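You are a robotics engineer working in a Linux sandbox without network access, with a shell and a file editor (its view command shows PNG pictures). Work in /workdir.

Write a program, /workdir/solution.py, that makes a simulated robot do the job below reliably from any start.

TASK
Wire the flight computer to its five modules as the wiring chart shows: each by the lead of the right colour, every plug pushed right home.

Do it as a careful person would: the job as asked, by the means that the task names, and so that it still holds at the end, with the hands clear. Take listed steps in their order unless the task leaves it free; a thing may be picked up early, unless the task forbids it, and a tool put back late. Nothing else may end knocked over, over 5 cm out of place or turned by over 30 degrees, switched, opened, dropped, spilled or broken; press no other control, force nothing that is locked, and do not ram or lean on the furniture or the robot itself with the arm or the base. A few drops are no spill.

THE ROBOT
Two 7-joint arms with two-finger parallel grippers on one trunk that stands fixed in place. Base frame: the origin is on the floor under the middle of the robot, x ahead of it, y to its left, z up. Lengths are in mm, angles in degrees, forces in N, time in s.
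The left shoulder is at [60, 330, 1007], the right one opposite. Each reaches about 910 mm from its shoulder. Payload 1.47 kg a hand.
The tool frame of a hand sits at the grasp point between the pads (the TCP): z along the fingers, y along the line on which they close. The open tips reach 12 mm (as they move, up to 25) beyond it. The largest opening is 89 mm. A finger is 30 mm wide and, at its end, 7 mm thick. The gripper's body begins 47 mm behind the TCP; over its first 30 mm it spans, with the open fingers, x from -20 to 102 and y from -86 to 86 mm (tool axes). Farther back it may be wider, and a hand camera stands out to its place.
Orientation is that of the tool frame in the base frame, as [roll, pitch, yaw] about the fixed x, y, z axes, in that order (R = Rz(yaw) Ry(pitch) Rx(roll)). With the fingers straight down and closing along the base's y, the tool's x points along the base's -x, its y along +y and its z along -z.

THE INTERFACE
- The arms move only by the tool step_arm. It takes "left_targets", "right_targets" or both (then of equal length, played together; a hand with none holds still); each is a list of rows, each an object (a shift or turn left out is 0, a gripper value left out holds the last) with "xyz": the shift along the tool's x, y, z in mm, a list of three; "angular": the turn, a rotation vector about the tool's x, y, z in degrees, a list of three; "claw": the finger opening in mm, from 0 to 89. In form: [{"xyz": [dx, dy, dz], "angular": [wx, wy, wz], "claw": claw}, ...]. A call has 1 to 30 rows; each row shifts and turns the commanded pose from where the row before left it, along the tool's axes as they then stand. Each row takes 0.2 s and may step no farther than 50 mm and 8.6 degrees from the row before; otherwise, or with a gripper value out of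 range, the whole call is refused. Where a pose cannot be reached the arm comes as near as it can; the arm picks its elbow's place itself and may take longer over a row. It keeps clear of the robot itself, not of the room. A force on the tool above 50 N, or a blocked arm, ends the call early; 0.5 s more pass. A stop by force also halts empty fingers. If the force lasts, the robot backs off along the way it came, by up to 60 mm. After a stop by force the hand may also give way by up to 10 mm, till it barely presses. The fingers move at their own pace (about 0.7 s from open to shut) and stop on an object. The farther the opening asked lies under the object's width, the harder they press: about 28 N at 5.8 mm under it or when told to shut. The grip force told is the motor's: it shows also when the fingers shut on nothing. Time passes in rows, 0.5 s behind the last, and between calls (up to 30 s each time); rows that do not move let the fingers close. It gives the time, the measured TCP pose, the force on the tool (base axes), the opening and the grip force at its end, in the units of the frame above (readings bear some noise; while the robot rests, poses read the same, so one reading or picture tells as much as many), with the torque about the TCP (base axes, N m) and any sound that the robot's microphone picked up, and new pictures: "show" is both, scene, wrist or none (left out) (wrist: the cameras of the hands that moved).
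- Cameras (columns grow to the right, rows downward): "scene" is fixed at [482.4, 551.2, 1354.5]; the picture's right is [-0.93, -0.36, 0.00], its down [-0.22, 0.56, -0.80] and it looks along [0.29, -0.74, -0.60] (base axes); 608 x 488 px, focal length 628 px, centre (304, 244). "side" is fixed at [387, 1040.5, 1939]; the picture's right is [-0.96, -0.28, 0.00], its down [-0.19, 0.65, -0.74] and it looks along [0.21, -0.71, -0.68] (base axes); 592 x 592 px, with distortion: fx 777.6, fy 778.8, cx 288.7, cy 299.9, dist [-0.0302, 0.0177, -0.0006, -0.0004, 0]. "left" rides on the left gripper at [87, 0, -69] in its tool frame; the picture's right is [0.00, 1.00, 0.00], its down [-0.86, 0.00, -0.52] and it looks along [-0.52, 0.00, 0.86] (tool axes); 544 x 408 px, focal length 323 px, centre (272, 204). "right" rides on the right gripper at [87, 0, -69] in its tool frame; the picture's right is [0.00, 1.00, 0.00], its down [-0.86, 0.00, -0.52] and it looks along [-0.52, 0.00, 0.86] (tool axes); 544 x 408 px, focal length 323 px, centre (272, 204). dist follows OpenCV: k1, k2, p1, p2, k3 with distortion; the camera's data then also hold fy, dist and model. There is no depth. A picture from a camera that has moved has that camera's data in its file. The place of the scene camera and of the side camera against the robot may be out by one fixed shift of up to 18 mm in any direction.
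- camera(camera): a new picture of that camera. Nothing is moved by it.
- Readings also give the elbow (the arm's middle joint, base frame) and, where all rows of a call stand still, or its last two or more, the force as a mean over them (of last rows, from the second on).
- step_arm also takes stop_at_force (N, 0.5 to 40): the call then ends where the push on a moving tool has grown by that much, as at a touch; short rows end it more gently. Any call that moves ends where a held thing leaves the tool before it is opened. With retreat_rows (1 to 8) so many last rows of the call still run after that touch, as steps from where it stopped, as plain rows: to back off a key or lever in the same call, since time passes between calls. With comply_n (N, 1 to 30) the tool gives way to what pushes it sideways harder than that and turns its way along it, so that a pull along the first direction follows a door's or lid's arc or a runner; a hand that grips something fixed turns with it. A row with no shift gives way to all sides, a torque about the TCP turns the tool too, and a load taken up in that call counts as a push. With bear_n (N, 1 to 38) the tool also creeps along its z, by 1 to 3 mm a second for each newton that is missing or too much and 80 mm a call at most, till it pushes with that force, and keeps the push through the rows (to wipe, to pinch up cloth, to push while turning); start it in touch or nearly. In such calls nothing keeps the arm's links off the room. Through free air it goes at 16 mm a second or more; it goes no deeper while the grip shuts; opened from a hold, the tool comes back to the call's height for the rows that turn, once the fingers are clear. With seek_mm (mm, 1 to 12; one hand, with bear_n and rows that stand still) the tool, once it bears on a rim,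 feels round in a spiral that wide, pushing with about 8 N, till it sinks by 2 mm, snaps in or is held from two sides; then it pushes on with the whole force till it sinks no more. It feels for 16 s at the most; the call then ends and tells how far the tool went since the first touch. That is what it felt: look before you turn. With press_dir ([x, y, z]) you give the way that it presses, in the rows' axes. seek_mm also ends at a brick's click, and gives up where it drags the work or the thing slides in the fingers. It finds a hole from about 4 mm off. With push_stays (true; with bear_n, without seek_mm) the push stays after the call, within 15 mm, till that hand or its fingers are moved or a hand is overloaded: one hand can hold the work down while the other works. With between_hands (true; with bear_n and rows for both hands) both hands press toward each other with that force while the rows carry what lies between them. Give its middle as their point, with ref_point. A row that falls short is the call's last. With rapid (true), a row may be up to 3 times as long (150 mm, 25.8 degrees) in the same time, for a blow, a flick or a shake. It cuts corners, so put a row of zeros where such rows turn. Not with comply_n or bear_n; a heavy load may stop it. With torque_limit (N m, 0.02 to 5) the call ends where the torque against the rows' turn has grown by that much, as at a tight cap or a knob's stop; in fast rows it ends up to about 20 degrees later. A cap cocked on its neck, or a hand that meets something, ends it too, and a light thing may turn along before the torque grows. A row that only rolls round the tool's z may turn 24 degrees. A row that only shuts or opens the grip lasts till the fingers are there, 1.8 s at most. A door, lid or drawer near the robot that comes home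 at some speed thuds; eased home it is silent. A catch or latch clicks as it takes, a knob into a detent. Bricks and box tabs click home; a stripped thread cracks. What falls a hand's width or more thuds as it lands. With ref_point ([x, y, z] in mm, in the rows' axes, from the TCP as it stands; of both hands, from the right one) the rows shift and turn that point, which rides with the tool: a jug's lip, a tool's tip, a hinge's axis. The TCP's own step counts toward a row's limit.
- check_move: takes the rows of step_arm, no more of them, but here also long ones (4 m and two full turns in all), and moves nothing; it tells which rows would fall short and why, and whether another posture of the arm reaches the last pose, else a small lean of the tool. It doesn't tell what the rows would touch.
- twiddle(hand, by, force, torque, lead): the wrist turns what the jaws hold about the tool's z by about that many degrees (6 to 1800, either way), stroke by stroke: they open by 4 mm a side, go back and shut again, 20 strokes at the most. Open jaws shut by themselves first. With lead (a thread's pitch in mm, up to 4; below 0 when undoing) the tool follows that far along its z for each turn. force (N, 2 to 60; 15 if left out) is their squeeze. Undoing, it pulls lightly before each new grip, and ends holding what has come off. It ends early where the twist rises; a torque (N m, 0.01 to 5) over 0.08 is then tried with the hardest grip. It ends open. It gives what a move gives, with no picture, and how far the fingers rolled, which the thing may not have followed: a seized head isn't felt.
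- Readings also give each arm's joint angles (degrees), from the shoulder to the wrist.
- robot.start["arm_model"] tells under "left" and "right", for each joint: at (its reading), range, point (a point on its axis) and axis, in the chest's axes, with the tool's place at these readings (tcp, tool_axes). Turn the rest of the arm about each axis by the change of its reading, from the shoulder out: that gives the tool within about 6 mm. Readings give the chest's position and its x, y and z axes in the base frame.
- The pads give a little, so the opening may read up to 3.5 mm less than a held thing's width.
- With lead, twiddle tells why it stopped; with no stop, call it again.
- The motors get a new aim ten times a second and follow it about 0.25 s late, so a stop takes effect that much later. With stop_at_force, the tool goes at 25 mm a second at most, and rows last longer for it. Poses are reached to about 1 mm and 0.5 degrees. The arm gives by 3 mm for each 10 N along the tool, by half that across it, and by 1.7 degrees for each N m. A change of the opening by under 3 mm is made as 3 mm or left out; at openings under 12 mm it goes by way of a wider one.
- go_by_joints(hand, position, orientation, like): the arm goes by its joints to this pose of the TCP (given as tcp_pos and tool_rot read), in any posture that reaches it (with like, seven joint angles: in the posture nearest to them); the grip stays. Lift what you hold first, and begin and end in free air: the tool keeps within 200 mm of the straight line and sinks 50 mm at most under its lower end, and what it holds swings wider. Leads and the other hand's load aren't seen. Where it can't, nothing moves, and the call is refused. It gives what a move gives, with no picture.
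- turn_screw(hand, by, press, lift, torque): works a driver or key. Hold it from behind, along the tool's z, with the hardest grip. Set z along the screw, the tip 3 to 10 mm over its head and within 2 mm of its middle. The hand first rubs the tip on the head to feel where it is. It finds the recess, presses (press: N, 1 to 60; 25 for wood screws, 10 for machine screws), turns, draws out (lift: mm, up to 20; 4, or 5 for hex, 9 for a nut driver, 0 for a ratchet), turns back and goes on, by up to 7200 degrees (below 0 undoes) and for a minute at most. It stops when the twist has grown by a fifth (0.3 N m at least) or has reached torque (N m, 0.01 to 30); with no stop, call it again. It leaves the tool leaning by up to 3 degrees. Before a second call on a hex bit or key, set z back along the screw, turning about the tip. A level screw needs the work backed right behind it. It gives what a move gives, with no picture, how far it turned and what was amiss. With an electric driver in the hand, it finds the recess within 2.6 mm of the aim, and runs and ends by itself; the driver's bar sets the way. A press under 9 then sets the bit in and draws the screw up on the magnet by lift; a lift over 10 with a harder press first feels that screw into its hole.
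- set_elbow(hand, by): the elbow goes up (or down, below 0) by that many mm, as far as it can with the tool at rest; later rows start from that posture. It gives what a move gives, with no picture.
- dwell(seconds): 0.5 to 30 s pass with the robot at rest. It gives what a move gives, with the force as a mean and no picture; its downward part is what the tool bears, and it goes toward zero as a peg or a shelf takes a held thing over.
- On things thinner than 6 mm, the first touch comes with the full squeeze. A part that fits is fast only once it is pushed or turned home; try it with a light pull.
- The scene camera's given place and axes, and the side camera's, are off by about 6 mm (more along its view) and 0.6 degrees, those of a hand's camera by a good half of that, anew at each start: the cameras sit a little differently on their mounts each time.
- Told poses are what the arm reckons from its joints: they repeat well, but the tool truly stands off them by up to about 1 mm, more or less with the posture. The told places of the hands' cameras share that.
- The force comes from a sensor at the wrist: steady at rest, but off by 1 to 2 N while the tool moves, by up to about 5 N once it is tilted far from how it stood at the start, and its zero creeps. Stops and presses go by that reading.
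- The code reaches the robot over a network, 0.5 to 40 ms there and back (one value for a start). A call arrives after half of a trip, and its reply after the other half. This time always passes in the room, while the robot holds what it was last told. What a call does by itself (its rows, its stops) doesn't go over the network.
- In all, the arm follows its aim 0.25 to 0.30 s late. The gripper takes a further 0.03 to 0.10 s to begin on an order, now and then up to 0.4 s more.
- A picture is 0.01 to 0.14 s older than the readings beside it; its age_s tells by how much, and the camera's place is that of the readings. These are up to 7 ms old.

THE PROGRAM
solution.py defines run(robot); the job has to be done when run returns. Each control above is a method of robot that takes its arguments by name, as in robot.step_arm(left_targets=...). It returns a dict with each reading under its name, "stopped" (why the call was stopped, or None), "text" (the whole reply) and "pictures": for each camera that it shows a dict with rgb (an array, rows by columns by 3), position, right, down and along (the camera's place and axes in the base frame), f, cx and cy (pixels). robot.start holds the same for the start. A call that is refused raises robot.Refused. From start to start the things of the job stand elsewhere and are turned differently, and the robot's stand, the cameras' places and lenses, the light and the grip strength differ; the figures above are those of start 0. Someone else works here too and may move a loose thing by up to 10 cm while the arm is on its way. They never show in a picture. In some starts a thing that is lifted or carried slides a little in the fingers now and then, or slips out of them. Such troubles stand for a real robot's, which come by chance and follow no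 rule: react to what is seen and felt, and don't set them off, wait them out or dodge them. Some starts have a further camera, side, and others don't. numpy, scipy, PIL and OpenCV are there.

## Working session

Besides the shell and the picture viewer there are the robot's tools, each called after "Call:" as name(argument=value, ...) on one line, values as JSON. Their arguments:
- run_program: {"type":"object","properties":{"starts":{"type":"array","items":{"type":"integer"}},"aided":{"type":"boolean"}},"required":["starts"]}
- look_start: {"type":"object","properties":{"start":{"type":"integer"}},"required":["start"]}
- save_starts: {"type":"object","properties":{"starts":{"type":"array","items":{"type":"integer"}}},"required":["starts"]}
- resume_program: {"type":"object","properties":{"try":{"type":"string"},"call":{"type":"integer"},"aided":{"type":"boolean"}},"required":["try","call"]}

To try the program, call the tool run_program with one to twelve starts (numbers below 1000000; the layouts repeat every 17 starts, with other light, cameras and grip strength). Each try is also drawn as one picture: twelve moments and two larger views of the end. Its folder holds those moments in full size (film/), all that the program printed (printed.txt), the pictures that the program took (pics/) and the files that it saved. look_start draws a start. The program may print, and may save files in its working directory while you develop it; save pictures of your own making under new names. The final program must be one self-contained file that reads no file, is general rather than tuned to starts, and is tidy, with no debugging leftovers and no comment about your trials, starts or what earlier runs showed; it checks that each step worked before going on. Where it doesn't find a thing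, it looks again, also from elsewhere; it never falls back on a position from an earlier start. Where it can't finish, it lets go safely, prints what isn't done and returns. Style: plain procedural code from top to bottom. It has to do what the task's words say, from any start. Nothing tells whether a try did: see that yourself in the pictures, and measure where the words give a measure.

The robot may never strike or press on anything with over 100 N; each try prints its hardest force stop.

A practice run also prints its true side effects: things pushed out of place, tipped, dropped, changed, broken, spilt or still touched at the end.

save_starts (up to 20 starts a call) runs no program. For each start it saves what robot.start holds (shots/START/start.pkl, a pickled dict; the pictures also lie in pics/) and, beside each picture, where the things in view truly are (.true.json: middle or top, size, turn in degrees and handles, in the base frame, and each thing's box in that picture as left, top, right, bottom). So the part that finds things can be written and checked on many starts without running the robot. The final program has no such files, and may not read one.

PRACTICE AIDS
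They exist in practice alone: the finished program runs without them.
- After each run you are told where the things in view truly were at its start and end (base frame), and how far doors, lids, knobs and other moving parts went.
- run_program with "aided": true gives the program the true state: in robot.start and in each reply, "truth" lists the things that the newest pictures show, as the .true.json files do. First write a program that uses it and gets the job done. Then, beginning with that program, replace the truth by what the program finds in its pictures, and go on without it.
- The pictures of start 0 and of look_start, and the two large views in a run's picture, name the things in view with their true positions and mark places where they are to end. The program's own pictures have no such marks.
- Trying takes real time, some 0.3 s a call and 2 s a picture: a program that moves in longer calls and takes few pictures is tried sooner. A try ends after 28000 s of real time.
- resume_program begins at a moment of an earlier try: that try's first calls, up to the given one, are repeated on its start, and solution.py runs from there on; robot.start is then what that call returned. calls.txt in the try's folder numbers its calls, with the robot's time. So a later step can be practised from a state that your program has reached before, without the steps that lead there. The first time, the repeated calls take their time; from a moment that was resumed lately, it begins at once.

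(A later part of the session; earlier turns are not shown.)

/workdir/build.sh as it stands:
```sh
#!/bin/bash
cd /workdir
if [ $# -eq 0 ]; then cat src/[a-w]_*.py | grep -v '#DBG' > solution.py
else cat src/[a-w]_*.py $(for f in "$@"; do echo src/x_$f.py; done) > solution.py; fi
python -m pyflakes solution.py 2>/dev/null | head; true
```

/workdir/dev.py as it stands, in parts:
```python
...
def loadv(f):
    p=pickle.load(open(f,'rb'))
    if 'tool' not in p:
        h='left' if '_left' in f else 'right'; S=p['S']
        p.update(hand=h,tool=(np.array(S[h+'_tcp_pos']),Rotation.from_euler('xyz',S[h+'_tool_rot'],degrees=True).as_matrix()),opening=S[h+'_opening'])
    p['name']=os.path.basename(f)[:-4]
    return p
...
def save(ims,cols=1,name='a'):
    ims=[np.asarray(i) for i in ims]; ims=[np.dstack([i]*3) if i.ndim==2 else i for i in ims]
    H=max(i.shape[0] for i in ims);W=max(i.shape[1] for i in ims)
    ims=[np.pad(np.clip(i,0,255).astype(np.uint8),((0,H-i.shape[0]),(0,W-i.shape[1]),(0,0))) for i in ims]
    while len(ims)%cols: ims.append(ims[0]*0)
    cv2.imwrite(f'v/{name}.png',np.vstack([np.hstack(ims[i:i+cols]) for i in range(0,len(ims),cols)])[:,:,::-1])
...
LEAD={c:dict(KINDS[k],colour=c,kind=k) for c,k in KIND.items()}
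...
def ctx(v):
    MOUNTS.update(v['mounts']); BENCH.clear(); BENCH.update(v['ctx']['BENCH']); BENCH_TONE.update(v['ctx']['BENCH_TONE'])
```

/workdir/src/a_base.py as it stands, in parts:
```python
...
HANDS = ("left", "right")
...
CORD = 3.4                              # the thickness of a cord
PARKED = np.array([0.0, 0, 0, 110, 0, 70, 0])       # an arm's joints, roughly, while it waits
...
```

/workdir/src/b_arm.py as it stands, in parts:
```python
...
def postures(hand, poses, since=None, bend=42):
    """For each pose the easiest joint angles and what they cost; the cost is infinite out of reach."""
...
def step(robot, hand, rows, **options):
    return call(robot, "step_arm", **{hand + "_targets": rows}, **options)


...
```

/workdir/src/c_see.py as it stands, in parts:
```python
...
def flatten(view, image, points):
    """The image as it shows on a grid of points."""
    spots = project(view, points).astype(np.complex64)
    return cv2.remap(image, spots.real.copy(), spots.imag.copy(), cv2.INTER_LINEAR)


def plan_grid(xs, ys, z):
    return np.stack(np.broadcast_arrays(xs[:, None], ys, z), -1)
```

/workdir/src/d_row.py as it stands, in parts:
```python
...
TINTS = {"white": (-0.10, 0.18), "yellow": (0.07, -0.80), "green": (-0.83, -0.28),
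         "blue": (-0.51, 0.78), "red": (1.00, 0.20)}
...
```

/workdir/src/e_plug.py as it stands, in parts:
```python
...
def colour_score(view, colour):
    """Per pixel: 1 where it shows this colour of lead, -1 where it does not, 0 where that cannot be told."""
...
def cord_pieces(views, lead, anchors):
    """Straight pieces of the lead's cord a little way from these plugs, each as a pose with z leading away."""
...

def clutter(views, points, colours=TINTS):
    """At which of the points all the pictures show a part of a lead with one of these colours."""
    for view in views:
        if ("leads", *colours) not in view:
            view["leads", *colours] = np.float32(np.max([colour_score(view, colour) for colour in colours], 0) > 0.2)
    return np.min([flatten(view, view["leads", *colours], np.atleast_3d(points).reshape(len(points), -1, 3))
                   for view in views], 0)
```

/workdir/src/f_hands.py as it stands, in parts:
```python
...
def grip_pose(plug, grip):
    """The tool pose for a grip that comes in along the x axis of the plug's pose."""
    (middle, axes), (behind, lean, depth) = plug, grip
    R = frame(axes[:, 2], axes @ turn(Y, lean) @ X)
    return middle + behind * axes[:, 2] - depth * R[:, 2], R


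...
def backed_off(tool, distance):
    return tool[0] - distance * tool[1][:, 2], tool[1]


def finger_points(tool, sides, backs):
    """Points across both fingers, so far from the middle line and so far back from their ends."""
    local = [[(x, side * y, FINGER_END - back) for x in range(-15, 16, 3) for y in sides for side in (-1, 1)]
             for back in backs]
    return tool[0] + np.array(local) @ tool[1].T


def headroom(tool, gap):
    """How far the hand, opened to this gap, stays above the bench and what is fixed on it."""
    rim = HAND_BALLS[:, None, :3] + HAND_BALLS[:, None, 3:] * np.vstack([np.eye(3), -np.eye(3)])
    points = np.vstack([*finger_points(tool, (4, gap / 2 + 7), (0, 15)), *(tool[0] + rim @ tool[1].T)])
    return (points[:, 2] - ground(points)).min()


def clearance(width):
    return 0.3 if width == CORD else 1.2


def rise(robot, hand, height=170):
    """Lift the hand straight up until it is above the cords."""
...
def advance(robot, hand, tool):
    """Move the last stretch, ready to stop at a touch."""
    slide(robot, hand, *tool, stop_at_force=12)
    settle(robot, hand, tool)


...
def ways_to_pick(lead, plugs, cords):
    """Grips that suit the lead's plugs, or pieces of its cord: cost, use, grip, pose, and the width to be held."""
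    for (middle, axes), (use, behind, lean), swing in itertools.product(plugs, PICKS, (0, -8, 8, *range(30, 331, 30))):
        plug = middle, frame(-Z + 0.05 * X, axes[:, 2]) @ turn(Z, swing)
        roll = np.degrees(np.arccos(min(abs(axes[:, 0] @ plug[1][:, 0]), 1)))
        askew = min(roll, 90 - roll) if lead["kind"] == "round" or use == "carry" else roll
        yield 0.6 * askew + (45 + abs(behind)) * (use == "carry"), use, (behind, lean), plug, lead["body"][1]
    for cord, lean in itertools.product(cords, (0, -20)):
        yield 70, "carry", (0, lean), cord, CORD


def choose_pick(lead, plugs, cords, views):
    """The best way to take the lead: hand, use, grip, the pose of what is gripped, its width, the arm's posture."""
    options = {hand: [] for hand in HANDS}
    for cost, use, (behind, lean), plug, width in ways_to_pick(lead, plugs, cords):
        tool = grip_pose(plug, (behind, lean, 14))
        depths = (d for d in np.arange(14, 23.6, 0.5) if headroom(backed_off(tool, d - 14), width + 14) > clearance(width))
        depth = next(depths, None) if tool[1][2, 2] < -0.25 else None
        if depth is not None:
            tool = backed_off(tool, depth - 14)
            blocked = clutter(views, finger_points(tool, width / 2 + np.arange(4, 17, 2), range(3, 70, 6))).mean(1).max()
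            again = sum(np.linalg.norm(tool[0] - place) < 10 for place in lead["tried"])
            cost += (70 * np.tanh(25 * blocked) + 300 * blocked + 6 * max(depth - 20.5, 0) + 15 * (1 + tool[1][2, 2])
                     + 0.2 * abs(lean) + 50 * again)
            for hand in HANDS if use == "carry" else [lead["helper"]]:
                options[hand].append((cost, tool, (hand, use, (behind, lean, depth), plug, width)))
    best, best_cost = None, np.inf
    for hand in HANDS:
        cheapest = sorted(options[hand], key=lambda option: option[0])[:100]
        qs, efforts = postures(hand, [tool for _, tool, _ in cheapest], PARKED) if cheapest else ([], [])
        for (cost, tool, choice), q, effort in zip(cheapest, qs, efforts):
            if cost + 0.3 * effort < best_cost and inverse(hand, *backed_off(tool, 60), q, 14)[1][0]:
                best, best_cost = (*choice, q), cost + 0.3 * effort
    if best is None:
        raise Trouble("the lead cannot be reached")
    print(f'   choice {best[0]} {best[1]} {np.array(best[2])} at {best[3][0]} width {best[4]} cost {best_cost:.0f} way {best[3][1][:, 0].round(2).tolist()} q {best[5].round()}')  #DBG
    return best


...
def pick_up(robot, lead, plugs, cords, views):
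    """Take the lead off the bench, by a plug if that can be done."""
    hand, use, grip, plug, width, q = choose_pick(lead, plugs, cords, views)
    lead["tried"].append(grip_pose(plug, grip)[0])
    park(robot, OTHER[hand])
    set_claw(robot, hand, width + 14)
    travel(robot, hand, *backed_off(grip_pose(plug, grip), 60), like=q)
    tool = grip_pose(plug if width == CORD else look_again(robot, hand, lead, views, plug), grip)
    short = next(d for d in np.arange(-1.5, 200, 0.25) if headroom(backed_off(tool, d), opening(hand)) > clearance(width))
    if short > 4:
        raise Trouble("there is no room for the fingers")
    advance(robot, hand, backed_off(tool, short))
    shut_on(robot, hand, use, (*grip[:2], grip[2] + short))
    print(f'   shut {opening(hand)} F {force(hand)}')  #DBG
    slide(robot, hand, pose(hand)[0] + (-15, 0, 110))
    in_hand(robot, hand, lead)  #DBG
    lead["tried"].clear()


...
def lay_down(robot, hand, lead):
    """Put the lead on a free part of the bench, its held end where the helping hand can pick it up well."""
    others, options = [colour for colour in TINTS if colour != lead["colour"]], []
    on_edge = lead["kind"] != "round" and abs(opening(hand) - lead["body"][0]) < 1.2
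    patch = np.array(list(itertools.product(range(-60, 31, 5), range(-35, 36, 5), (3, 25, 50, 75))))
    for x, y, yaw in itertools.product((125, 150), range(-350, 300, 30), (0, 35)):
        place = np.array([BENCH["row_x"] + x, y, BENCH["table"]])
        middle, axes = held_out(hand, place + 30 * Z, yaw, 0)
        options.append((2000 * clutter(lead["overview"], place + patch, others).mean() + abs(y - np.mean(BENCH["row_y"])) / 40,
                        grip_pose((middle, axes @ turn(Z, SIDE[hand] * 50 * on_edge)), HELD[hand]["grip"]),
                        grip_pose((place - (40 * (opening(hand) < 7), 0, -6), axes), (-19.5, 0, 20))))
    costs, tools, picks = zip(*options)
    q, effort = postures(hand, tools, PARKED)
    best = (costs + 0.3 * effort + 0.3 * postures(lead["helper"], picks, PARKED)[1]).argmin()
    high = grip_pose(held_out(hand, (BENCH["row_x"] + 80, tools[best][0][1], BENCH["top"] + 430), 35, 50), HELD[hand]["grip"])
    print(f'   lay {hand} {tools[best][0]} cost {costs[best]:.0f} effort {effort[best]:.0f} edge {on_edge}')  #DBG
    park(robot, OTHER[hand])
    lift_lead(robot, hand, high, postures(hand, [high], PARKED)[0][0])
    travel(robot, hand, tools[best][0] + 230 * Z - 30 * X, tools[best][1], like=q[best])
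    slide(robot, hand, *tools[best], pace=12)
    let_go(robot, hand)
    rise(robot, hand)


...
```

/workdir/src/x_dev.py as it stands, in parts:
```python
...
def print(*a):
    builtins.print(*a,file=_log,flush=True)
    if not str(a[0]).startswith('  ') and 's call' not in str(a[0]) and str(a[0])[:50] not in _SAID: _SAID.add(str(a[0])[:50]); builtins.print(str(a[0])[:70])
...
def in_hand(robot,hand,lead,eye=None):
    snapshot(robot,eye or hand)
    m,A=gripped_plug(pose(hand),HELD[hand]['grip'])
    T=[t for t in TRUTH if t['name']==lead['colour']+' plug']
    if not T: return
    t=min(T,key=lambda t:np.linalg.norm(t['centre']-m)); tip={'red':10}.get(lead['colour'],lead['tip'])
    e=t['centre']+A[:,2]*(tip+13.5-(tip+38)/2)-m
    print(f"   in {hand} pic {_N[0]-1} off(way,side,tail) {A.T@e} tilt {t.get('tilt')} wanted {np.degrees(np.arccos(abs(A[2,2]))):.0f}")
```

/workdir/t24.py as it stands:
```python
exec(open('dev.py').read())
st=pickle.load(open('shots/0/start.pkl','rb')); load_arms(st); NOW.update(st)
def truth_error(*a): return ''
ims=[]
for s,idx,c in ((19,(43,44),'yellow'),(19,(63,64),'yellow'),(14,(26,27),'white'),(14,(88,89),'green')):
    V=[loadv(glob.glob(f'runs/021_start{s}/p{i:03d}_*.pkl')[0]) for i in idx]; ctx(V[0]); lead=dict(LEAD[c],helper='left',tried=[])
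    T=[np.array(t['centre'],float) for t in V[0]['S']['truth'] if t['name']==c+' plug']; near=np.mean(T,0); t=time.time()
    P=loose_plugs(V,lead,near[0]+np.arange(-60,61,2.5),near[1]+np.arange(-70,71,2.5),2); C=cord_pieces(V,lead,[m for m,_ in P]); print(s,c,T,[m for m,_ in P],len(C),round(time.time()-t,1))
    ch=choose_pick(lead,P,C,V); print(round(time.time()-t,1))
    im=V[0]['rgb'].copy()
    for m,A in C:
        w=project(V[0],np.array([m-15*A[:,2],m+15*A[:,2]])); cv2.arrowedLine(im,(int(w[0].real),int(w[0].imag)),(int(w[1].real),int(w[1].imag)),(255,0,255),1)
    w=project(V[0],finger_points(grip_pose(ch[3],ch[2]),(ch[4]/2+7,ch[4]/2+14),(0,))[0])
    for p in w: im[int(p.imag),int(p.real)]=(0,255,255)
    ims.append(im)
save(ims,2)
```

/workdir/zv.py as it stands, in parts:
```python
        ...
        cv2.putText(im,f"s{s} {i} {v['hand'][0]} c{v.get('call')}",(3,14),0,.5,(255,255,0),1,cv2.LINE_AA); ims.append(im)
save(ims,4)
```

View /workdir/v/a.png

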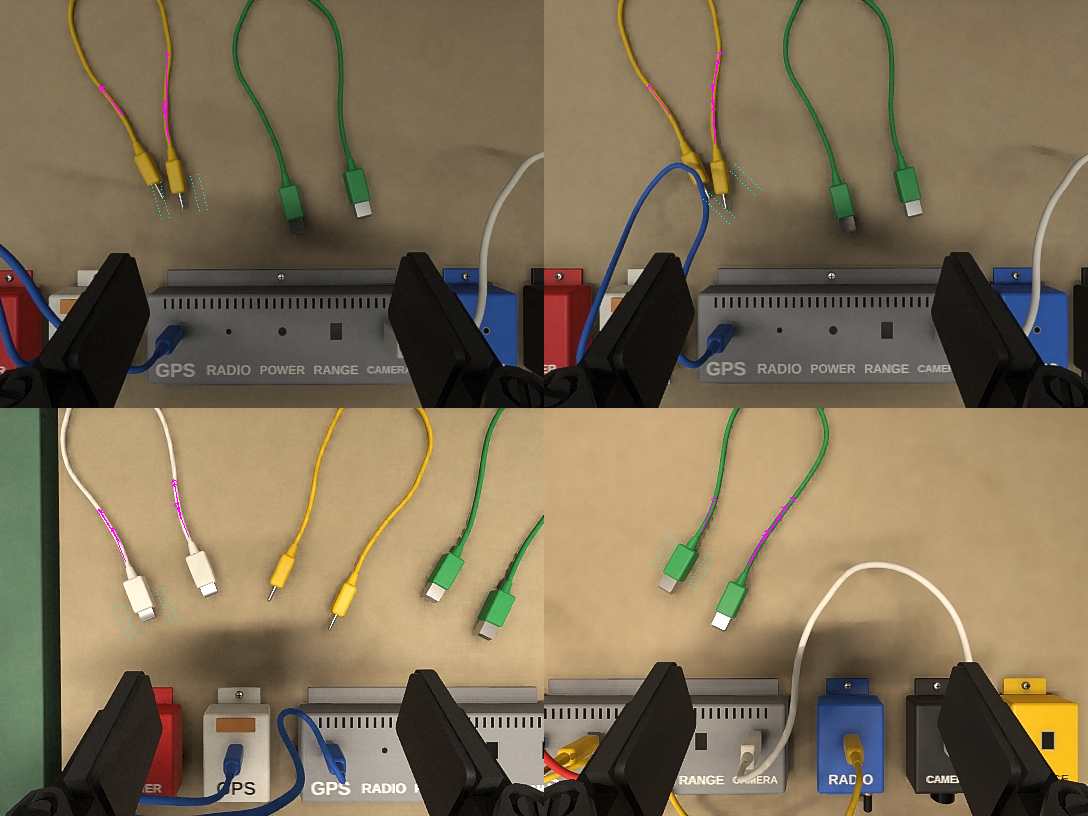

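```bash
cd /workdir && python - <<'E'
s=open('src/e_plug.py').read()
s=s[:s.index('def clutter')]+'''def clutter(views, points, colours=tuple(TINTS)):
    """At which of the points some picture shows a lead with one of these colours, and none shows that it is free."""
    for view in views:
        if colours not in view:
            view[colours] = cv2.dilate(np.max([colour_score(view, colour) for colour in colours], 0), np.ones((3, 3)))
    shown = np.array([flatten(view, view[colours], points) for view in views])
    return (shown.min(0) > -0.2) & (shown.max(0) > 0.3)
'''
open('src/e_plug.py','w').write(s)
s=open('src/f_hands.py').read()
s=s.replace('''yield 70, "carry", (0, lean), cord, CORD''','''yield 40, "carry", (0, lean), cord, CORD''')
s=s.replace('''blocked = clutter(views, finger_points(tool, width / 2 + np.arange(4, 17, 2), range(3, 70, 6))).mean(1).max()''','''fingers = finger_points(tool, width / 2 + np.arange(5, 17, 2), (2, 5, 8, *range(12, 70, 6)))
            blocked = clutter(views + lead["overview"], fingers).mean(1).max()''')
s=s.replace("70 * np.tanh(25 * blocked)","70 * np.tanh(40 * blocked)")
s=s.replace('''others, options = [colour for colour in TINTS if colour != lead["colour"]], []''','''others, options = tuple(colour for colour in TINTS if colour != lead["colour"]), []''')
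s=s.replace('''    patch = np.array(list(itertools.product(range(-60, 31, 5), range(-35, 36, 5), (3, 25, 50, 75))))
''','''    patch = np.concatenate([plan_grid(np.arange(-60, 31, 3), np.arange(-36, 37, 3), z) for z in (3, 25, 50, 75)])
''')
open('src/f_hands.py','w').write(s)
s=open('t24.py').read()
s=s.replace("lead=dict(LEAD[c],helper='left',tried=[])","lead=dict(LEAD[c],helper='left',tried=[],overview=[loadv(glob.glob(f'runs/021_start{s}/p{i-2:03d}_*.pkl')[0]) for i in idx])")
s=s.replace("    ims.append(im)","    G=plan_grid(near[0]+np.arange(130,-70,-.5),near[1]+np.arange(130,-130,-.5),745); O=flatten(V[0],V[0]['rgb'],G); O[clutter(V+lead['overview'],G)]=(255,0,255)\n    for z in range(755,810,6): G[...,2]=z; O[clutter(V+lead['overview'],G)]=(0,255,255)\n    ims+=[im,O]").replace("save(ims,2)","save(ims,4)")
open('t24.py','w').write(s)
E
python t24.py
```

```text
19 yellow [array([708., 125., 746.]), array([702., 102., 746.])] [array([704.4, 102.3, 746. ]), array([710.8, 125.6, 745.7])] 6 0.4
   choice left front [-19.5   0.   20.5] at [704.4 102.3 746. ] width 12 cost 99 way [-0.01, -0.01, -1.0] q [20. 53.  0. 71.  1. 57. 31.]
1.3
19 yellow [array([707., 128., 746.]), array([700., 107., 746.])] [array([700.9, 111.7, 746.5]), array([710.6, 128.2, 745.8])] 6 0.4
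   choice left front [-19.5  12.   23.5] at [700.9 111.7 746.5] width 12 cost 112 way [0.03, -0.02, -1.0] q [16. 57. -0. 63. 13. 64. 56.]
1.2
14 white [array([705., 104., 745.]), array([725.,  51., 745.])] [array([706.5, 104.4, 746.9]), array([727.1,  52.2, 747. ])] 6 0.5
   choice left front [-18.5 -12.   23. ] at [706.5 104.4 746.9] width 17 cost 32 way [0.01, -0.02, -1.0] q [28. 46. -8. 87. -3. 38. 47.]
1.4
14 green [array([ 721., -151.,  746.]), array([ 690., -193.,  746.])] [array([ 693. , -193. ,  746.5]), array([ 723.7, -151.3,  746.9])] 6 0.5
   choice right carry [ 0.  0. 21.] at [ 733.1 -213.5  744.4] width 3.4 cost 47 way [0.0, -0.0, -1.0] q [11. 57. -3. 64.  3. 59. 36.]
1.5
```

View /workdir/v/a.png

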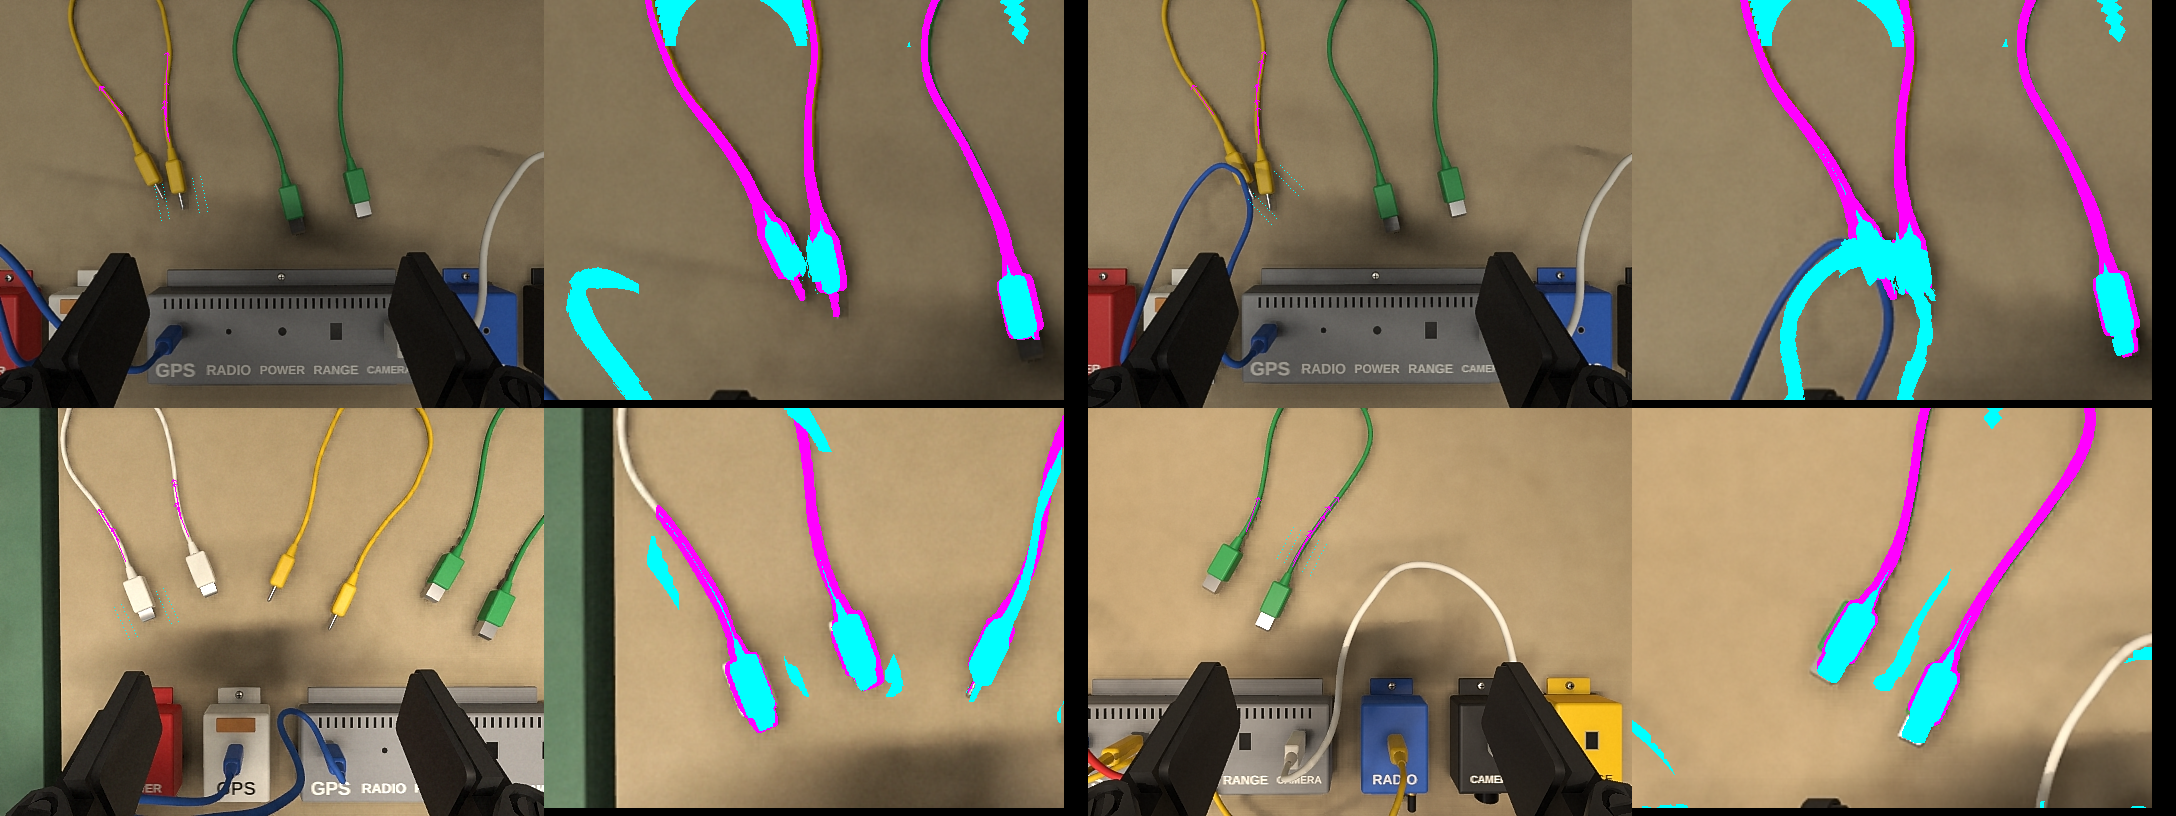

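```bash
cd /workdir && cat >> t24.py <<'E'
V=[loadv(glob.glob(f'runs/021_start19/p{i:03d}_*.pkl')[0]) for i in (43,44,41,42)]; ctx(V[0]); lead=LEAD['yellow']
C=cord_pieces(V[:2],lead,[np.array([704.4,102.3,746]),np.array([710.8,125.6,745.7])])
for m,A in C:
    tool=grip_pose((m,A),(0,0,23.5)); print(m,A[:,2],headroom(tool,17.4),clutter(V,finger_points(tool,1.7+np.arange(5,17,2),(2,5,8,*range(12,70,6)))).mean(1).round(2).tolist(),[postures(h,[tool],PARKED)[1] for h in HANDS])
E
python t24.py | tail -6
```

```text
[748.6 110.5 741.9] [1.  0.2 0. ] 0.7000000000000455 [0.0, 0.0, 0.0, 0.0, 0.0, 0.0, 0.0, 0.0, 0.0, 0.0, 0.0, 0.0, 0.0] [array([inf]), array([inf])]
[768.8 110.8 741.9] [ 1. -0. -0.] 0.7000000000000455 [0.0, 0.0, 0.0, 0.0, 0.0, 0.0, 0.0, 0.0, 0.0, 0.0, 0.0, 0.0, 0.0] [array([inf]), array([inf])]
[769.  157.5 741.9] [0.8 0.6 0. ] 0.7000000000000455 [0.0, 0.0, 0.0, 0.0, 0.0, 0.0, 0.0, 0.0, 0.0, 0.0, 0.0, 0.0, 0.0] [array([inf]), array([inf])]
[753.2 110.6 741.9] [1.  0.1 0. ] 0.7000000000000455 [0.0, 0.0, 0.0, 0.0, 0.0, 0.0, 0.0, 0.0, 0.0, 0.0, 0.0, 0.0, 0.0] [array([inf]), array([inf])]
[767.9 156.6 741.9] [0.8 0.6 0. ] 0.7000000000000455 [0.0, 0.0, 0.0, 0.0, 0.0, 0.0, 0.0, 0.0, 0.0, 0.0, 0.0, 0.0, 0.0] [array([inf]), array([inf])]
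[794.4 110.1 741.9] [ 1. -0.  0.] 0.7000000000000455 [0.0, 0.0, 0.0, 0.0, 0.0, 0.0, 0.0, 0.0, 0.0, 0.0, 0.0, 0.0, 0.0] [array([inf]), array([inf])]
```

```bash
cd /workdir && python - <<'E'
s=open('src/f_hands.py').read()
s=s.replace('''def clearance(width):
    return 0.3 if width == CORD else 1.2


''','')
s=s.replace('''        depths = (d for d in np.arange(14, 23.6, 0.5) if headroom(backed_off(tool, d - 14), width + 14) > clearance(width))
''','''        depths = (depth for depth in np.arange(14, 30 if width == CORD else 23.6, 0.5)
                  if headroom(backed_off(tool, depth - 14), width + 14) > 1.2)
''')
s=s.replace("> clearance(width))","> 1.2)")
s=s.replace("itertools.product(cords, (0, -20))","itertools.product(cords, (0, -10, -20))")
s=s.replace('''yield 40, "carry"''','''yield 35, "carry"''')
s=s.replace('''            blocked = clutter(views + lead["overview"], fingers).mean(1).max()
''','''            blocked = clutter(views + lead["overview"], fingers).mean(1)
''')
s=s.replace('''            cost += (70 * np.tanh(40 * blocked) + 300 * blocked + 6 * max(depth - 20.5, 0) + 15 * (1 + tool[1][2, 2])
                     + 0.2 * abs(lean) + 50 * again)
''','''            cost += (80 * np.tanh(40 * blocked[:3].max()) + 300 * blocked.max() + 15 * (1 + tool[1][2, 2])
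                     + 5 * np.clip(depth - 20.5, 0, 4) + 0.4 * abs(lean) + 50 * again)
''')
s=s.replace('''    advance(robot, hand, backed_off(tool, short))
    shut_on''','''    advance(robot, hand, backed_off(tool, short))
    if width == CORD:
        step(robot, hand, [{"xyz": [0, 0, 0.8]}] * 4, stop_at_force=3)
    shut_on''')
open('src/f_hands.py','w').write(s)
E
python t24.py | grep choice; ./build.sh dev
```

```text
   choice left carry [  0. -10.  27.] at [768.9 110.7 741.9] width 3.4 cost 64 way [-0.0, 0.0, -1.0] q [19. 63. -1. 56. -2. 52. 19.]
   choice left carry [  0. -10.  27.] at [745.9 112.9 741.9] width 3.4 cost 63 way [0.0, 0.0, -1.0] q [20. 56. -2. 68. -3. 47. 22.]
   choice left front [-19.5   0.   20. ] at [706.5 104.4 746.9] width 17 cost 24 way [0.01, -0.02, -1.0] q [21. 53. -1. 72.  2. 55. 40.]
   choice right carry [ 0.  0. 22.] at [ 733.1 -213.5  744.4] width 3.4 cost 47 way [0.0, -0.0, -1.0] q [11. 57. -3. 64.  3. 59. 36.]
```

Call:
run_program(starts=[1,5,14,19], aided=true)

```text
start 1: the program ran to its end; ended at 711 s after 518 calls; force stops 0; side effects: lm green lead is still touched; picture: runs/022_start1/film.png
truly, at the start (base frame, mm): white lead middle [826.0, 221.0, 743.0]; white plug middle [722.0, 262.0, 745.0], turned -97.0 degrees; white plug middle [715.0, 207.0, 745.0], turned -97.0 degrees; yellow lead middle [801.0, 114.0, 743.0]; yellow plug middle [687.0, 126.0, 746.0], turned -82.0 degrees; yellow plug middle [695.0, 70.0, 746.0], turned -82.0 degrees; green lead middle [788.0, 9.0, 743.0]; green plug middle [679.0, -22.0, 746.0], turned -60.0 degrees; green plug middle [707.0, -70.0, 746.0], turned -60.0 degrees; blue lead middle [790.0, -155.0, 743.0]; blue plug middle [689.0, -129.0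, 746.0], turned -107.0 degrees; blue plug middle [673.0, -182.0, 746.0], turned -107.0 degrees; red lead middle [842.0, -245.0, 743.0]; red plug middle [740.0, -195.0, 746.0], turned -84.0 degrees; red plug middle [746.0, -250.0, 746.0], turned -85.0 degrees; brown carton back wall middle [415.0, 735.0, 751.0], turned to 178.0 degrees (shut 90.0, open 0.0)
truly, at the end (base frame, mm): white lead middle [520.0, -148.0, 829.0]; white plug middle [582.0, -215.0, 784.0], turned 1.0 degrees; white plug middle [583.0, -67.0, 784.0], turned -179.0 degrees; yellow lead middle [634.0, -47.0, 793.0]; yellow plug middle [583.0, 56.0, 781.0], turned -180.0 degrees; yellow plug middle [583.0, -140.0, 781.0], turned -1.0 degrees; green lead middle [698.0, -32.0, 1094.0]; green plug middle [626.0, -69.0, 1150.0], turned 14.0 degrees; green plug middle [692.0, -32.0, 912.0], turned 36.0 degrees; blue lead middle [578.0, 194.0, 811.0]; blue plug middle [583.0, 170.0, 781.0], turned -89.0 degrees; blue plug middle [583.0, 97.0, 781.0], turned -1.0 degrees; red lead middle [617.0, 124.0, 799.0]; red plug middle [583.0, 245.0, 783.0], turned 91.0 degrees; red plug middle [583.0, 15.0, 783.0], turned 0.0 degrees; red tape gun middle [464.0, 449.0, 769.0], turned 2.0 degrees
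truly, parts that move: brown carton back wall turns from 90 (shut) to 0 (open) degrees: 178 at the start, 178 to 178 on the way, 178 at the end
white lead: the plug did not snap in
green lead: the left hand fell short of its aim
green lead: the right hand cannot reach [ 678.  -50. 1024.]

start 5: the program ran to its end; ended at 785 s after 558 calls; force stops 0; side effects: lm green lead b is still touched; lm green lead a is still touched; picture: runs/022_start5/film.png
truly, at the start (base frame, mm): white lead middle [813.0, 65.0, 743.0]; white plug middle [715.0, 120.0, 745.0], turned -104.0 degrees; white plug middle [702.0, 66.0, 746.0], turned -106.0 degrees; yellow lead middle [809.0, 18.0, 744.0]; yellow plug middle [695.0, 24.0, 746.0], turned -81.0 degrees; yellow plug middle [706.0, -31.0, 746.0], turned -79.0 degrees; green lead middle [801.0, -134.0, 744.0]; green plug middle [702.0, -79.0, 746.0], turned -106.0 degrees; green plug middle [688.0, -133.0, 746.0], turned -103.0 degrees; blue lead middle [820.0, -208.0, 744.0]; blue plug middle [709.0, -233.0, 746.0], turned -65.0 degrees; blue plug middle [733.0, -280.0, 746.0], turned -64.0 degrees; red lead middle [799.0, -446.0, 743.0]; red plug middle [718.0, -369.0, 746.0], turned -119.0 degrees; red plug middle [691.0, -418.0, 746.0], turned -119.0 degrees; red tape gun middle [464.0, 349.0, 769.0], turned 2.0 degrees
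truly, at the end (base frame, mm): white lead middle [645.0, -249.0, 826.0]; white plug middle [583.0, -167.0, 783.0], turned 180.0 degrees; white plug middle [583.0, -315.0, 783.0], turned -1.0 degrees; yellow lead middle [565.0, -160.0, 865.0]; yellow plug middle [583.0, -44.0, 781.0], turned -2.0 degrees; yellow plug middle [583.0, -240.0, 781.0], turned -90.0 degrees; green lead middle [671.0, -210.0, 1114.0]; green plug middle [641.0, -162.0, 1232.0], turned -165.0 degrees; green plug middle [646.0, -226.0, 919.0], turned 15.0 degrees; blue lead middle [646.0, 55.0, 826.0]; blue plug middle [583.0, 70.0, 781.0], turned 180.0 degrees; blue plug middle [583.0, -3.0, 781.0], turned -1.0 degrees; red lead middle [560.0, 11.0, 818.0]; red plug middle [583.0, -85.0, 783.0], turned -1.0 degrees; red plug middle [583.0, 144.0, 786.0], turned -177.0 degrees
yellow lead: the plug did not snap in
green lead: the plug did not snap in

start 14: the program ran to its end; ended at 712 s after 523 calls; force stops 0; side effects: lm green lead is still touched; picture: runs/022_start14/film.png
truly, at the start (base frame, mm): white lead middle [816.0, 117.0, 743.0]; white plug middle [705.0, 104.0, 745.0], turned -69.0 degrees; white plug middle [725.0, 51.0, 745.0], turned -69.0 degrees; yellow lead middle [809.0, -88.0, 743.0]; yellow plug middle [721.0, -16.0, 746.0], turned -115.0 degrees; yellow plug middle [697.0, -66.0, 746.0], turned -115.0 degrees; green lead middle [804.0, -229.0, 744.0]; green plug middle [720.0, -154.0, 746.0], turned -120.0 degrees; green plug middle [692.0, -202.0, 746.0], turned -120.0 degrees; blue lead middle [844.0, -285.0, 743.0]; blue plug middle [776.0, -228.0, 746.0], turned -87.0 degrees; blue plug middle [779.0, -284.0, 746.0],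 turned -88.0 degrees; red lead middle [805.0, -378.0, 743.0]; red plug middle [693.0, -386.0, 746.0], turned -72.0 degrees; red plug middle [711.0, -439.0, 746.0], turned -72.0 degrees; red tape gun middle [464.0, 299.0, 769.0], turned 2.0 degrees
truly, at the end (base frame, mm): white lead middle [640.0, -315.0, 793.0]; white plug middle [583.0, -217.0, 784.0], turned -179.0 degrees; white plug middle [584.0, -365.0, 784.0], turned 0.0 degrees; yellow lead middle [637.0, -198.0, 840.0]; yellow plug middle [583.0, -94.0, 781.0], turned 180.0 degrees; yellow plug middle [583.0, -290.0, 781.0], turned 0.0 degrees; green lead middle [697.0, -22.0, 1079.0]; green plug middle [694.0, -30.0, 884.0], turned -126.0 degrees; green plug middle [637.0, -72.0, 1166.0], turned -160.0 degrees; blue lead middle [603.0, 0.0, 809.0]; blue plug middle [583.0, 20.0, 781.0], turned 90.0 degrees; blue plug middle [583.0, -53.0, 781.0], turned -90.0 degrees; red lead middle [535.0, -15.0, 834.0]; red plug middle [583.0, -135.0, 783.0], turned 0.0 degrees; red plug middle [583.0, 95.0, 783.0], turned 180.0 degrees; yellow camera box middle [385.0, 415.0, 758.0], turned -88.0 degrees
blue lead: the left hand missed the lead
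blue lead: the plug did not snap in
green lead: the right hand cannot reach [ 679.  -50. 1022.]

start 19: the program ran to its end; ended at 539 s after 382 calls; force stops 0; side effects: lm yellow lead a is still touched; picture: runs/022_start19/film.png
truly, at the start (base frame, mm): white lead middle [802.0, 180.0, 744.0]; white plug middle [714.0, 250.0, 745.0], turned -113.0 degrees; white plug middle [692.0, 198.0, 745.0], turned -113.0 degrees; yellow lead middle [808.0, 135.0, 743.0]; yellow plug middle [692.0, 156.0, 746.0], turned -90.0 degrees; yellow plug middle [702.0, 101.0, 746.0], turned -87.0 degrees; green lead middle [794.0, 5.0, 743.0]; green plug middle [680.0, 6.0, 746.0], turned -77.0 degrees; green plug middle [693.0, -48.0, 746.0], turned -77.0 degrees; blue lead middle [834.0, -146.0, 743.0]; blue plug middle [730.0, -119.0, 746.0], turned -99.0 degrees; blue plug middle [722.0, -175.0, 746.0], turned -99.0 degrees; red lead middle [814.0, -329.0, 743.0]; red plug middle [724.0, -263.0, 746.0], turned -111.0 degrees; red plug middle [703.0, -315.0, 746.0], turned -111.0 degrees; red tape gun middle [464.0, 449.0, 769.0], turned 2.0 degrees
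truly, at the end (base frame, mm): white lead middle [637.0, -141.0, 857.0]; white plug middle [583.0, -67.0, 783.0], turned -179.0 degrees; white plug middle [583.0, -215.0, 784.0], turned -1.0 degrees; yellow lead middle [706.0, 218.0, 1075.0]; yellow plug middle [661.0, 260.0, 1197.0], turned -125.0 degrees; yellow plug middle [695.0, 172.0, 881.0], turned 51.0 degrees; green lead middle [794.0, 5.0, 743.0]; green plug middle [682.0, 5.0, 746.0], turned -74.0 degrees; green plug middle [693.0, -48.0, 746.0], turned -77.0 degrees; blue lead middle [644.0, 140.0, 806.0]; blue plug middle [583.0, 170.0, 781.0], turned -180.0 degrees; blue plug middle [583.0, 97.0, 781.0], turned -5.0 degrees; red lead middle [814.0, -329.0, 743.0]; red plug middle [724.0, -263.0, 746.0], turned -111.0 degrees; red plug middle [703.0, -315.0, 746.0], turned -111.0 degrees
yellow lead: the left hand fell short of its aim
yellow lead: the plug did not snap in
yellow lead: no plug is seen hanging
yellow lead: the left hand cannot reach [ 691.  259. 1022.]
```

```bash
cd /workdir && cat > lg.sh <<'E'
#!/bin/bash
# lg.sh run start : attempts that went wrong (and the one before), repeats dropped
python - "$@" <<'P'
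import sys,re
run=sys.argv[1]
for s in sys.argv[2:]:
    t=open(f'/workdir/runs/{run}_start{s}/log.txt').read()
    print('== start',s); B=re.split(r'\n(?=\d+s call)',t); bad=['lead:' in b or '!!' in b or 'slipped' in b for b in B]+[False]; said={}
    for i,b in enumerate(B):
        if bad[i] or (bad[i+1] and 'snap False' in B[i+1]):
            key=re.sub(r'[-\d. ]','',b.strip().split('\n')[-1])[:50]; said[key]=said.get(key,0)+1
            if said[key]>2 and bad[i]: continue
            print('\n'.join(re.sub(r' +',' ',l).replace('off(way,side,tail) ','')[:150] for l in b.split('\n') if l.strip() and not re.match(r' *(moved|both|seen)',l)))
P
E
./lg.sh 022 1 5 14 19
```

```text
== start 1
163s call 126 pic 35 white done 0 L front R None
 hangs [660.8 -38.3 918.8] off [2.9 7.6 0.2] tail [0.08, -0.0, 1.0] twist 4 err [-2.2 0.7 3.8] tilt 2 yaw 19.0 z [892.0, 939.0]
 relook [ 1. -0.7 -0.3] tail [0.08, -0.01, 1.0] share 0.82 err [-1.2 1.1 4.5] tilt 2 yaw 19.0 z [892.0, 939.0]
 shut 10.0 F [-0.7 0.9 0.9]
 in right pic 47 [ 7.9 0.5 -2.7] tilt 3 wanted 4
203s call 161 pic 48 white done 0 L front R rear
 in right pic 48 [ 8.9 0.1 -3. ] tilt 3 wanted 0
 insert right snap False 17.1s end [-0.1 -1.1 9.5] turned 1.5 open 10.0 F [ 0.3 -1.9 10.1] q [ 28. 41. -4. 144. 24. -69. 4.] ['ch: [-0.3, -0.9, -3.7]'
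white lead: the plug did not snap in
235s call 174 pic 49 white done 0 L front R None
 hangs [663.9 -43.8 914.6] off [ 6.1 2.1 -4. ] tail [0.06, 0.0, 1.0] twist 7 err [-0. 1.2 2.6] tilt 1 yaw 22.0 z [890.0, 937.0]
 relook [ 0.4 -0.4 -0.3] tail [0.07, -0.0, 1.0] share 0.92 err [0.4 0.9 2.3] tilt 1 yaw 22.0 z [890.0, 937.0]
 shut 10.0 F [-1.1 0.8 1.3]
 in right pic 54 [ 9.9 0.4 -1.6] tilt 2 wanted 5
257s call 195 pic 55 white done 0 L front R rear
 in right pic 55 [10.8 0.4 -1.6] tilt 4 wanted 0
 insert right snap False 17.1s end [ 3.5 -0.9 8.9] turned 3.2 open 10.0 F [1.9 2.7 7.4] q [ 28. 42. -4. 143. 24. -70. 6.] ['uch: [4.1, -1.2, -3.0]']
white lead: the plug did not snap in
281s call 203 pic 56 white done 0 L front R carry
 !! 209 ['heard: thud']
564s call 419 pic 109 green done 0 L None R None
 choice left front [-19.5 0. 19.5] at [680.7 -19.5 746.5] width 15.5 cost 28 way [0.01, -0.02, -1.0] q [32. 61. -3. 57. 3. 61. 58.]
 relook [-0.6 -1.1 0.9] tail [0.87, 0.49, -0.05] share 0.97 err [0.2 0.9 1.4] tilt 90 yaw -60.0 z [740.0, 753.0]
green lead: the left hand fell short of its aim
685s call 498 pic 125 green done 0 L None R carry
 lay right [707.8 -50. 793.6] cost 56 effort 19 edge False
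green lead: the right hand cannot reach [ 678. -50. 1024.]
694s call 500 pic 125 green done 0 L None R carry
 lay right [707.8 -50. 793.6] cost 56 effort 19 edge False
green lead: the right hand cannot reach [ 678. -50. 1024.]
== start 5
272s call 214 pic 55 yellow done 0 L front R None
 hangs [669.5 -70.4 919.5] off [12. 0.7 2. ] tail [0.0, 0.04, 1.0] twist 7 err [1.5 2.5 2. ] tilt 3 yaw -160.0 z [889.0, 942.0]
 relook [ 0.7 -1.1 -1.2] tail [-0.02, 0.04, 1.0] share 0.80 err [2.3 1.5 0.9] tilt 3 yaw -160.0 z [889.0, 942.0]
 shut 12.0 F [-0.2 -0.4 -0.2]
 in right pic 59 [-3.6 -0.7 -1.7] tilt 3 wanted 3
293s call 233 pic 60 yellow done 0 L front R rear
 in right pic 60 [-3.3 0.1 -1.2] tilt 4 wanted 0
 insert right snap False 17.2s end [-0.2 0.3 15.5] turned 0.6 open 12.0 F [ 1.9 -3.5 6.3] q [ 23. 39. -4. 147. 18. -69. 4.] ['uch: [-0.8, 0.2, -2.0]']
yellow lead: the plug did not snap in
318s call 241 pic 61 yellow done 0 L front R carry
 !! 247 ['heard: thud']
539s call 409 pic 100 green done 0 L front R None
 hangs [ 655.4 -223.2 913.3] off [-2.1 -1.1 -4.2] tail [-0.02, -0.04, 1.0] twist -4 err [1.4 1.8 1.3] tilt 3 yaw 11.0 z [885.0, 937.0]
 relook [ 0.5 -0.5 -1.1] tail [-0.01, -0.03, 1.0] share 0.94 err [1.9 1.3 0.2] tilt 3 yaw 11.0 z [885.0, 937.0]
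 shut 13.2 F [-0.2 -0.6 -0.9]
 in right pic 104 [-1.4 -0.1 -0.4] tilt 3 wanted 2
561s call 427 pic 105 green done 0 L front R rear
 in right pic 105 [-2.1 -0.1 -0.3] tilt 1 wanted 0
 insert right snap False 17.0s end [ 3.5 -1.1 15.1] turned 2.9 open 13.2 F [0.9 4.9 7.8] q [-12. 39. -3. 147. -18. -71. 1.] ['uch: [3.4, -1.4, -2.4]']
green lead: the plug did not snap in
586s call 434 pic 106 green done 0 L front R carry
 !! 440 ['heard: thud']
595s call 440 pic 106 green done 0 L front R None
 hangs [ 647.8 -222.7 911.7] off [-9.8 -0.5 -5.8] tail [-0.08, -0.13, 0.99] twist -4 err [-0.2 2.5 1.7] tilt 8 yaw 11.0 z [882.0, 936.0]
 relook [ 1. -0.6 -1.4] tail [-0.07, -0.12, 0.99] share 0.96 err [-0.1 0.9 0.3] tilt 9 yaw 12.0 z [882.0, 935.0]
 shut 13.2 F [-0.5 -0.6 -0.7]
 in right pic 111 [-0.4 -0.7 -0.4] tilt 9 wanted 8
617s call 461 pic 112 green done 0 L front R rear
 in right pic 112 [-0.7 -0.7 -0.3] tilt 1 wanted 0
 insert right snap False 17.2s end [-4.4 -0.7 16.2] turned 4.1 open 13.2 F [ 2.9 -2.7 6.2] q [-12. 39. -5. 148. -19. -73. 0.] ['ch: [-3.9, -0.5, -1.5]
green lead: the plug did not snap in
650s call 474 pic 113 green done 0 L front R None
 hangs [ 647.7 -224.8 911.3] off [-9.8 -2.6 -6.2] tail [-0.1, -0.17, 0.98] twist -3 err [0.8 1.4 2.3] tilt 10 yaw 12.0 z [882.0, 935.0]
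 relook [ 0.4 0. -0.1] tail [-0.1, -0.15, 0.98] share 0.97 err [0.3 0.4 1.3] tilt 11 yaw 12.0 z [882.0, 936.0]
 shut 13.2 F [-0.6 -0.6 -0.7]
 in right pic 117 [ 0. 0.2 -1.5] tilt 11 wanted 10
709s call 507 pic 119 green done 0 L front R None
 hangs [ 651.4 -222.3 914.6] off [-6.1 -0.1 -2.9] tail [-0.09, -0.15, 0.98] twist -1 err [1.5 2.9 1.6] tilt 9 yaw 14.0 z [886.0, 939.0]
 relook [ 1. -0.6 -1.7] tail [-0.08, -0.13, 0.99] share 0.97 err [ 2.4 2.2 -0.1] tilt 9 yaw 14.0 z [886.0, 939.0]
 shut 13.2 F [-0.5 -0.8 -0.7]
 in right pic 124 [-3.9 -0. 0.3] tilt 9 wanted 9
== start 14
68s call 51 pic 17 blue done 0 L None R front
 hangs [ 682.9 -174.9 977.9] off [ 23.6 -25.1 58.2] tail [-0.03, -0.58, 0.82] twist -10 err [ 2.9 -2. 0.6] tilt 43 yaw 93.0 z [952.0, 999.0]
 relook [-0.5 0.8 0. ] tail [0.05, -0.66, 0.75] share 0.87 err [ 2.3 -1.1 0.8] tilt 43 yaw 93.0 z [952.0, 999.0]
blue lead: the left hand missed the lead
95s call 69 pic 21 blue done 0 L None R front
 hangs [ 672.5 -173.3 967.1] off [ 13.3 -23.5 47.4] tail [-0.08, -0.38, 0.92] twist -16 err [ 2.7 -2.7 0.8] tilt 49 yaw 93.0 z [943.0, 987.0]
 relook [ 0.4 -0.3 -1.2] tail [-0.03, -0.59, 0.81] share 0.89 err [ 3. -2.8 -0.2] tilt 49 yaw 93.0 z [943.0, 987.0]
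blue lead: the left hand missed the lead
181s call 135 pic 38 blue done 0 L None R front
 hangs [ 666.5 -213.9 977.8] off [ 7.3 -64.1 58.1] tail [-0.53, 0.09, 0.84] twist -45 err [-1.7 4. 6.5] tilt 47 yaw 43.0 z [948.0, 993.0]
 relook [-0.4 -2.5 -1.6] tail [-0.6, -0.13, 0.79] share 0.87 err [-2. 1.8 5. ] tilt 47 yaw 43.0 z [948.0, 993.0]
 shut 12.9 F [ 0.9 -0.2 0. ]
 in left pic 42 [ 2.7 -1.1 -4.9] tilt 42 wanted 39
208s call 154 pic 43 blue done 0 L rear R front
 in left pic 43 [ 2.5 1. -4.8] tilt 22 wanted 0
 insert left snap False 17.4s end [-1.2 -5.5 2.8] turned 1.1 open 12.0 F [ 3.8 -1.8 8.1] q [ 94. 63. -47. 124. 52. -28. 24.] ['h: [-1.6, -5.4, -11.3]'
blue lead: the plug did not snap in
652s call 474 pic 122 green done 0 L None R None
 choice right carry [ 0. 0. 22.] at [ 737.3 -220.5 744.7] width 3.4 cost 47 way [0.0, -0.0, -1.0] q [11. 58. -3. 63. 3. 60. 34.]
 !! stopped 494 step_arm stopped in row 4 (right hand): the force on the tool changed by as much as was asked; the commanded pose now l
 shut 3.3 F [0.2 0. 0.7]
 in right pic 126 [ -2. -3.1 -47. ] tilt 89 wanted 90
683s call 497 pic 127 green done 0 L None R carry
 lay right [709.2 -50. 792.5] cost 5 effort 20 edge False
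green lead: the right hand cannot reach [ 679. -50. 1022.]
689s call 499 pic 127 green done 0 L None R carry
 lay right [709.2 -50. 792.5] cost 5 effort 20 edge False
green lead: the right hand cannot reach [ 679. -50. 1022.]
== start 19
226s call 169 pic 45 yellow done 0 L None R None
 choice left carry [ 0. -10. 27.] at [756. 114.6 741.9] width 3.4 cost 64 way [0.0, 0.0, -1.0] q [20. 59. -3. 63. -2. 49. 26.]
 !! stopped 190 step_arm stopped in row 4 (left hand): the force on the tool changed by as much as was asked; the commanded pose now li
 shut 2.8 F [-0.2 0. -0.6]
 in left pic 49 [ -2.8 -2.7 -55.2] tilt 87 wanted 90
277s call 202 pic 50 yellow done 0 L None R None
 choice left front [-19.5 0. 22.5] at [665.9 44. 746.3] width 12 cost 22 way [-0.06, 0.09, -0.99] q [31. 58. -6. 61. 2. 67. 68.]
 relook [0.1 0.3 0.2] tail [0.76, 0.65, -0.02] share 0.97 err [1.9 0.3 0.5] tilt 90 yaw -49.0 z [740.0, 752.0]
yellow lead: the left hand fell short of its aim
313s call 228 pic 55 yellow done 0 L None R None
 choice left front [-19.5 0. 23. ] at [666.4 95.3 746.7] width 12 cost 22 way [-0.03, -0.11, -0.99] q [ 10. 45. 11. 86. -2. 49. -18.]
 relook [ 2. -1.5 -0.9] tail [0.81, -0.58, 0.0] share 0.79 err [ 3.1 -3.4 -1.2] tilt 87 yaw -127.0 z [739.0, 755.0]
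yellow lead: the left hand fell short of its aim
349s call 253 pic 60 yellow done 0 L None R None
 choice left carry [ 0. 0. 22.] at [717.4 96.7 744.2] width 3.4 cost 48 way [0.0, 0.0, -1.0] q [23. 61. -7. 56. 6. 63. 69.]
 !! stopped 272 step_arm stopped in row 4 (left hand): the force on the tool changed by as much as was asked; the commanded pose now li
 shut 3.7 F [-0.9 0. -0.6]
 in left pic 64 [ 49.6 -2.4 -51.5] tilt 26 wanted 90
419s call 302 pic 71 yellow done 0 L front R None
 hangs [649. 36. 923.7] off [-9.5 6.6 4.5] tail [0.34, 0.04, 0.94] twist -11 err [ 1.5 -0. 0.3] tilt 19 yaw 6.0 z [895.0, 948.0]
 relook [ 0.2 0. -0.6] tail [0.35, 0.04, 0.93] share 0.91 err [ 1.7 0. -0.2] tilt 19 yaw 6.0 z [895.0, 948.0]
 shut 12.1 F [0.2 0.1 0.2]
 in right pic 76 [ 0.6 -0. -1.4] tilt 16 wanted 21
447s call 324 pic 77 yellow done 0 L front R rear
 in right pic 77 [ 1. 0.8 -1.7] tilt 5 wanted 0
 insert right snap False 17.4s end [ 1.7 8.3 12.4] turned 3.3 open 12.1 F [-3.1 -1.5 7.4] q [ 41. 42. -1. 134. 44. -62. -3.] ['ouch: [1.5, 8.4, -2.2]'
yellow lead: the plug did not snap in
481s call 338 pic 78 yellow done 0 L front R None
yellow lead: no plug is seen hanging
501s call 354 pic 82 yellow done 0 L front R None
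yellow lead: no plug is seen hanging
533s call 380 pic 89 yellow done 0 L carry R None
 lay left [721.3 258.5 792.3] cost 7 effort 25 edge False
yellow lead: the left hand cannot reach [ 691. 259. 1022.]
```

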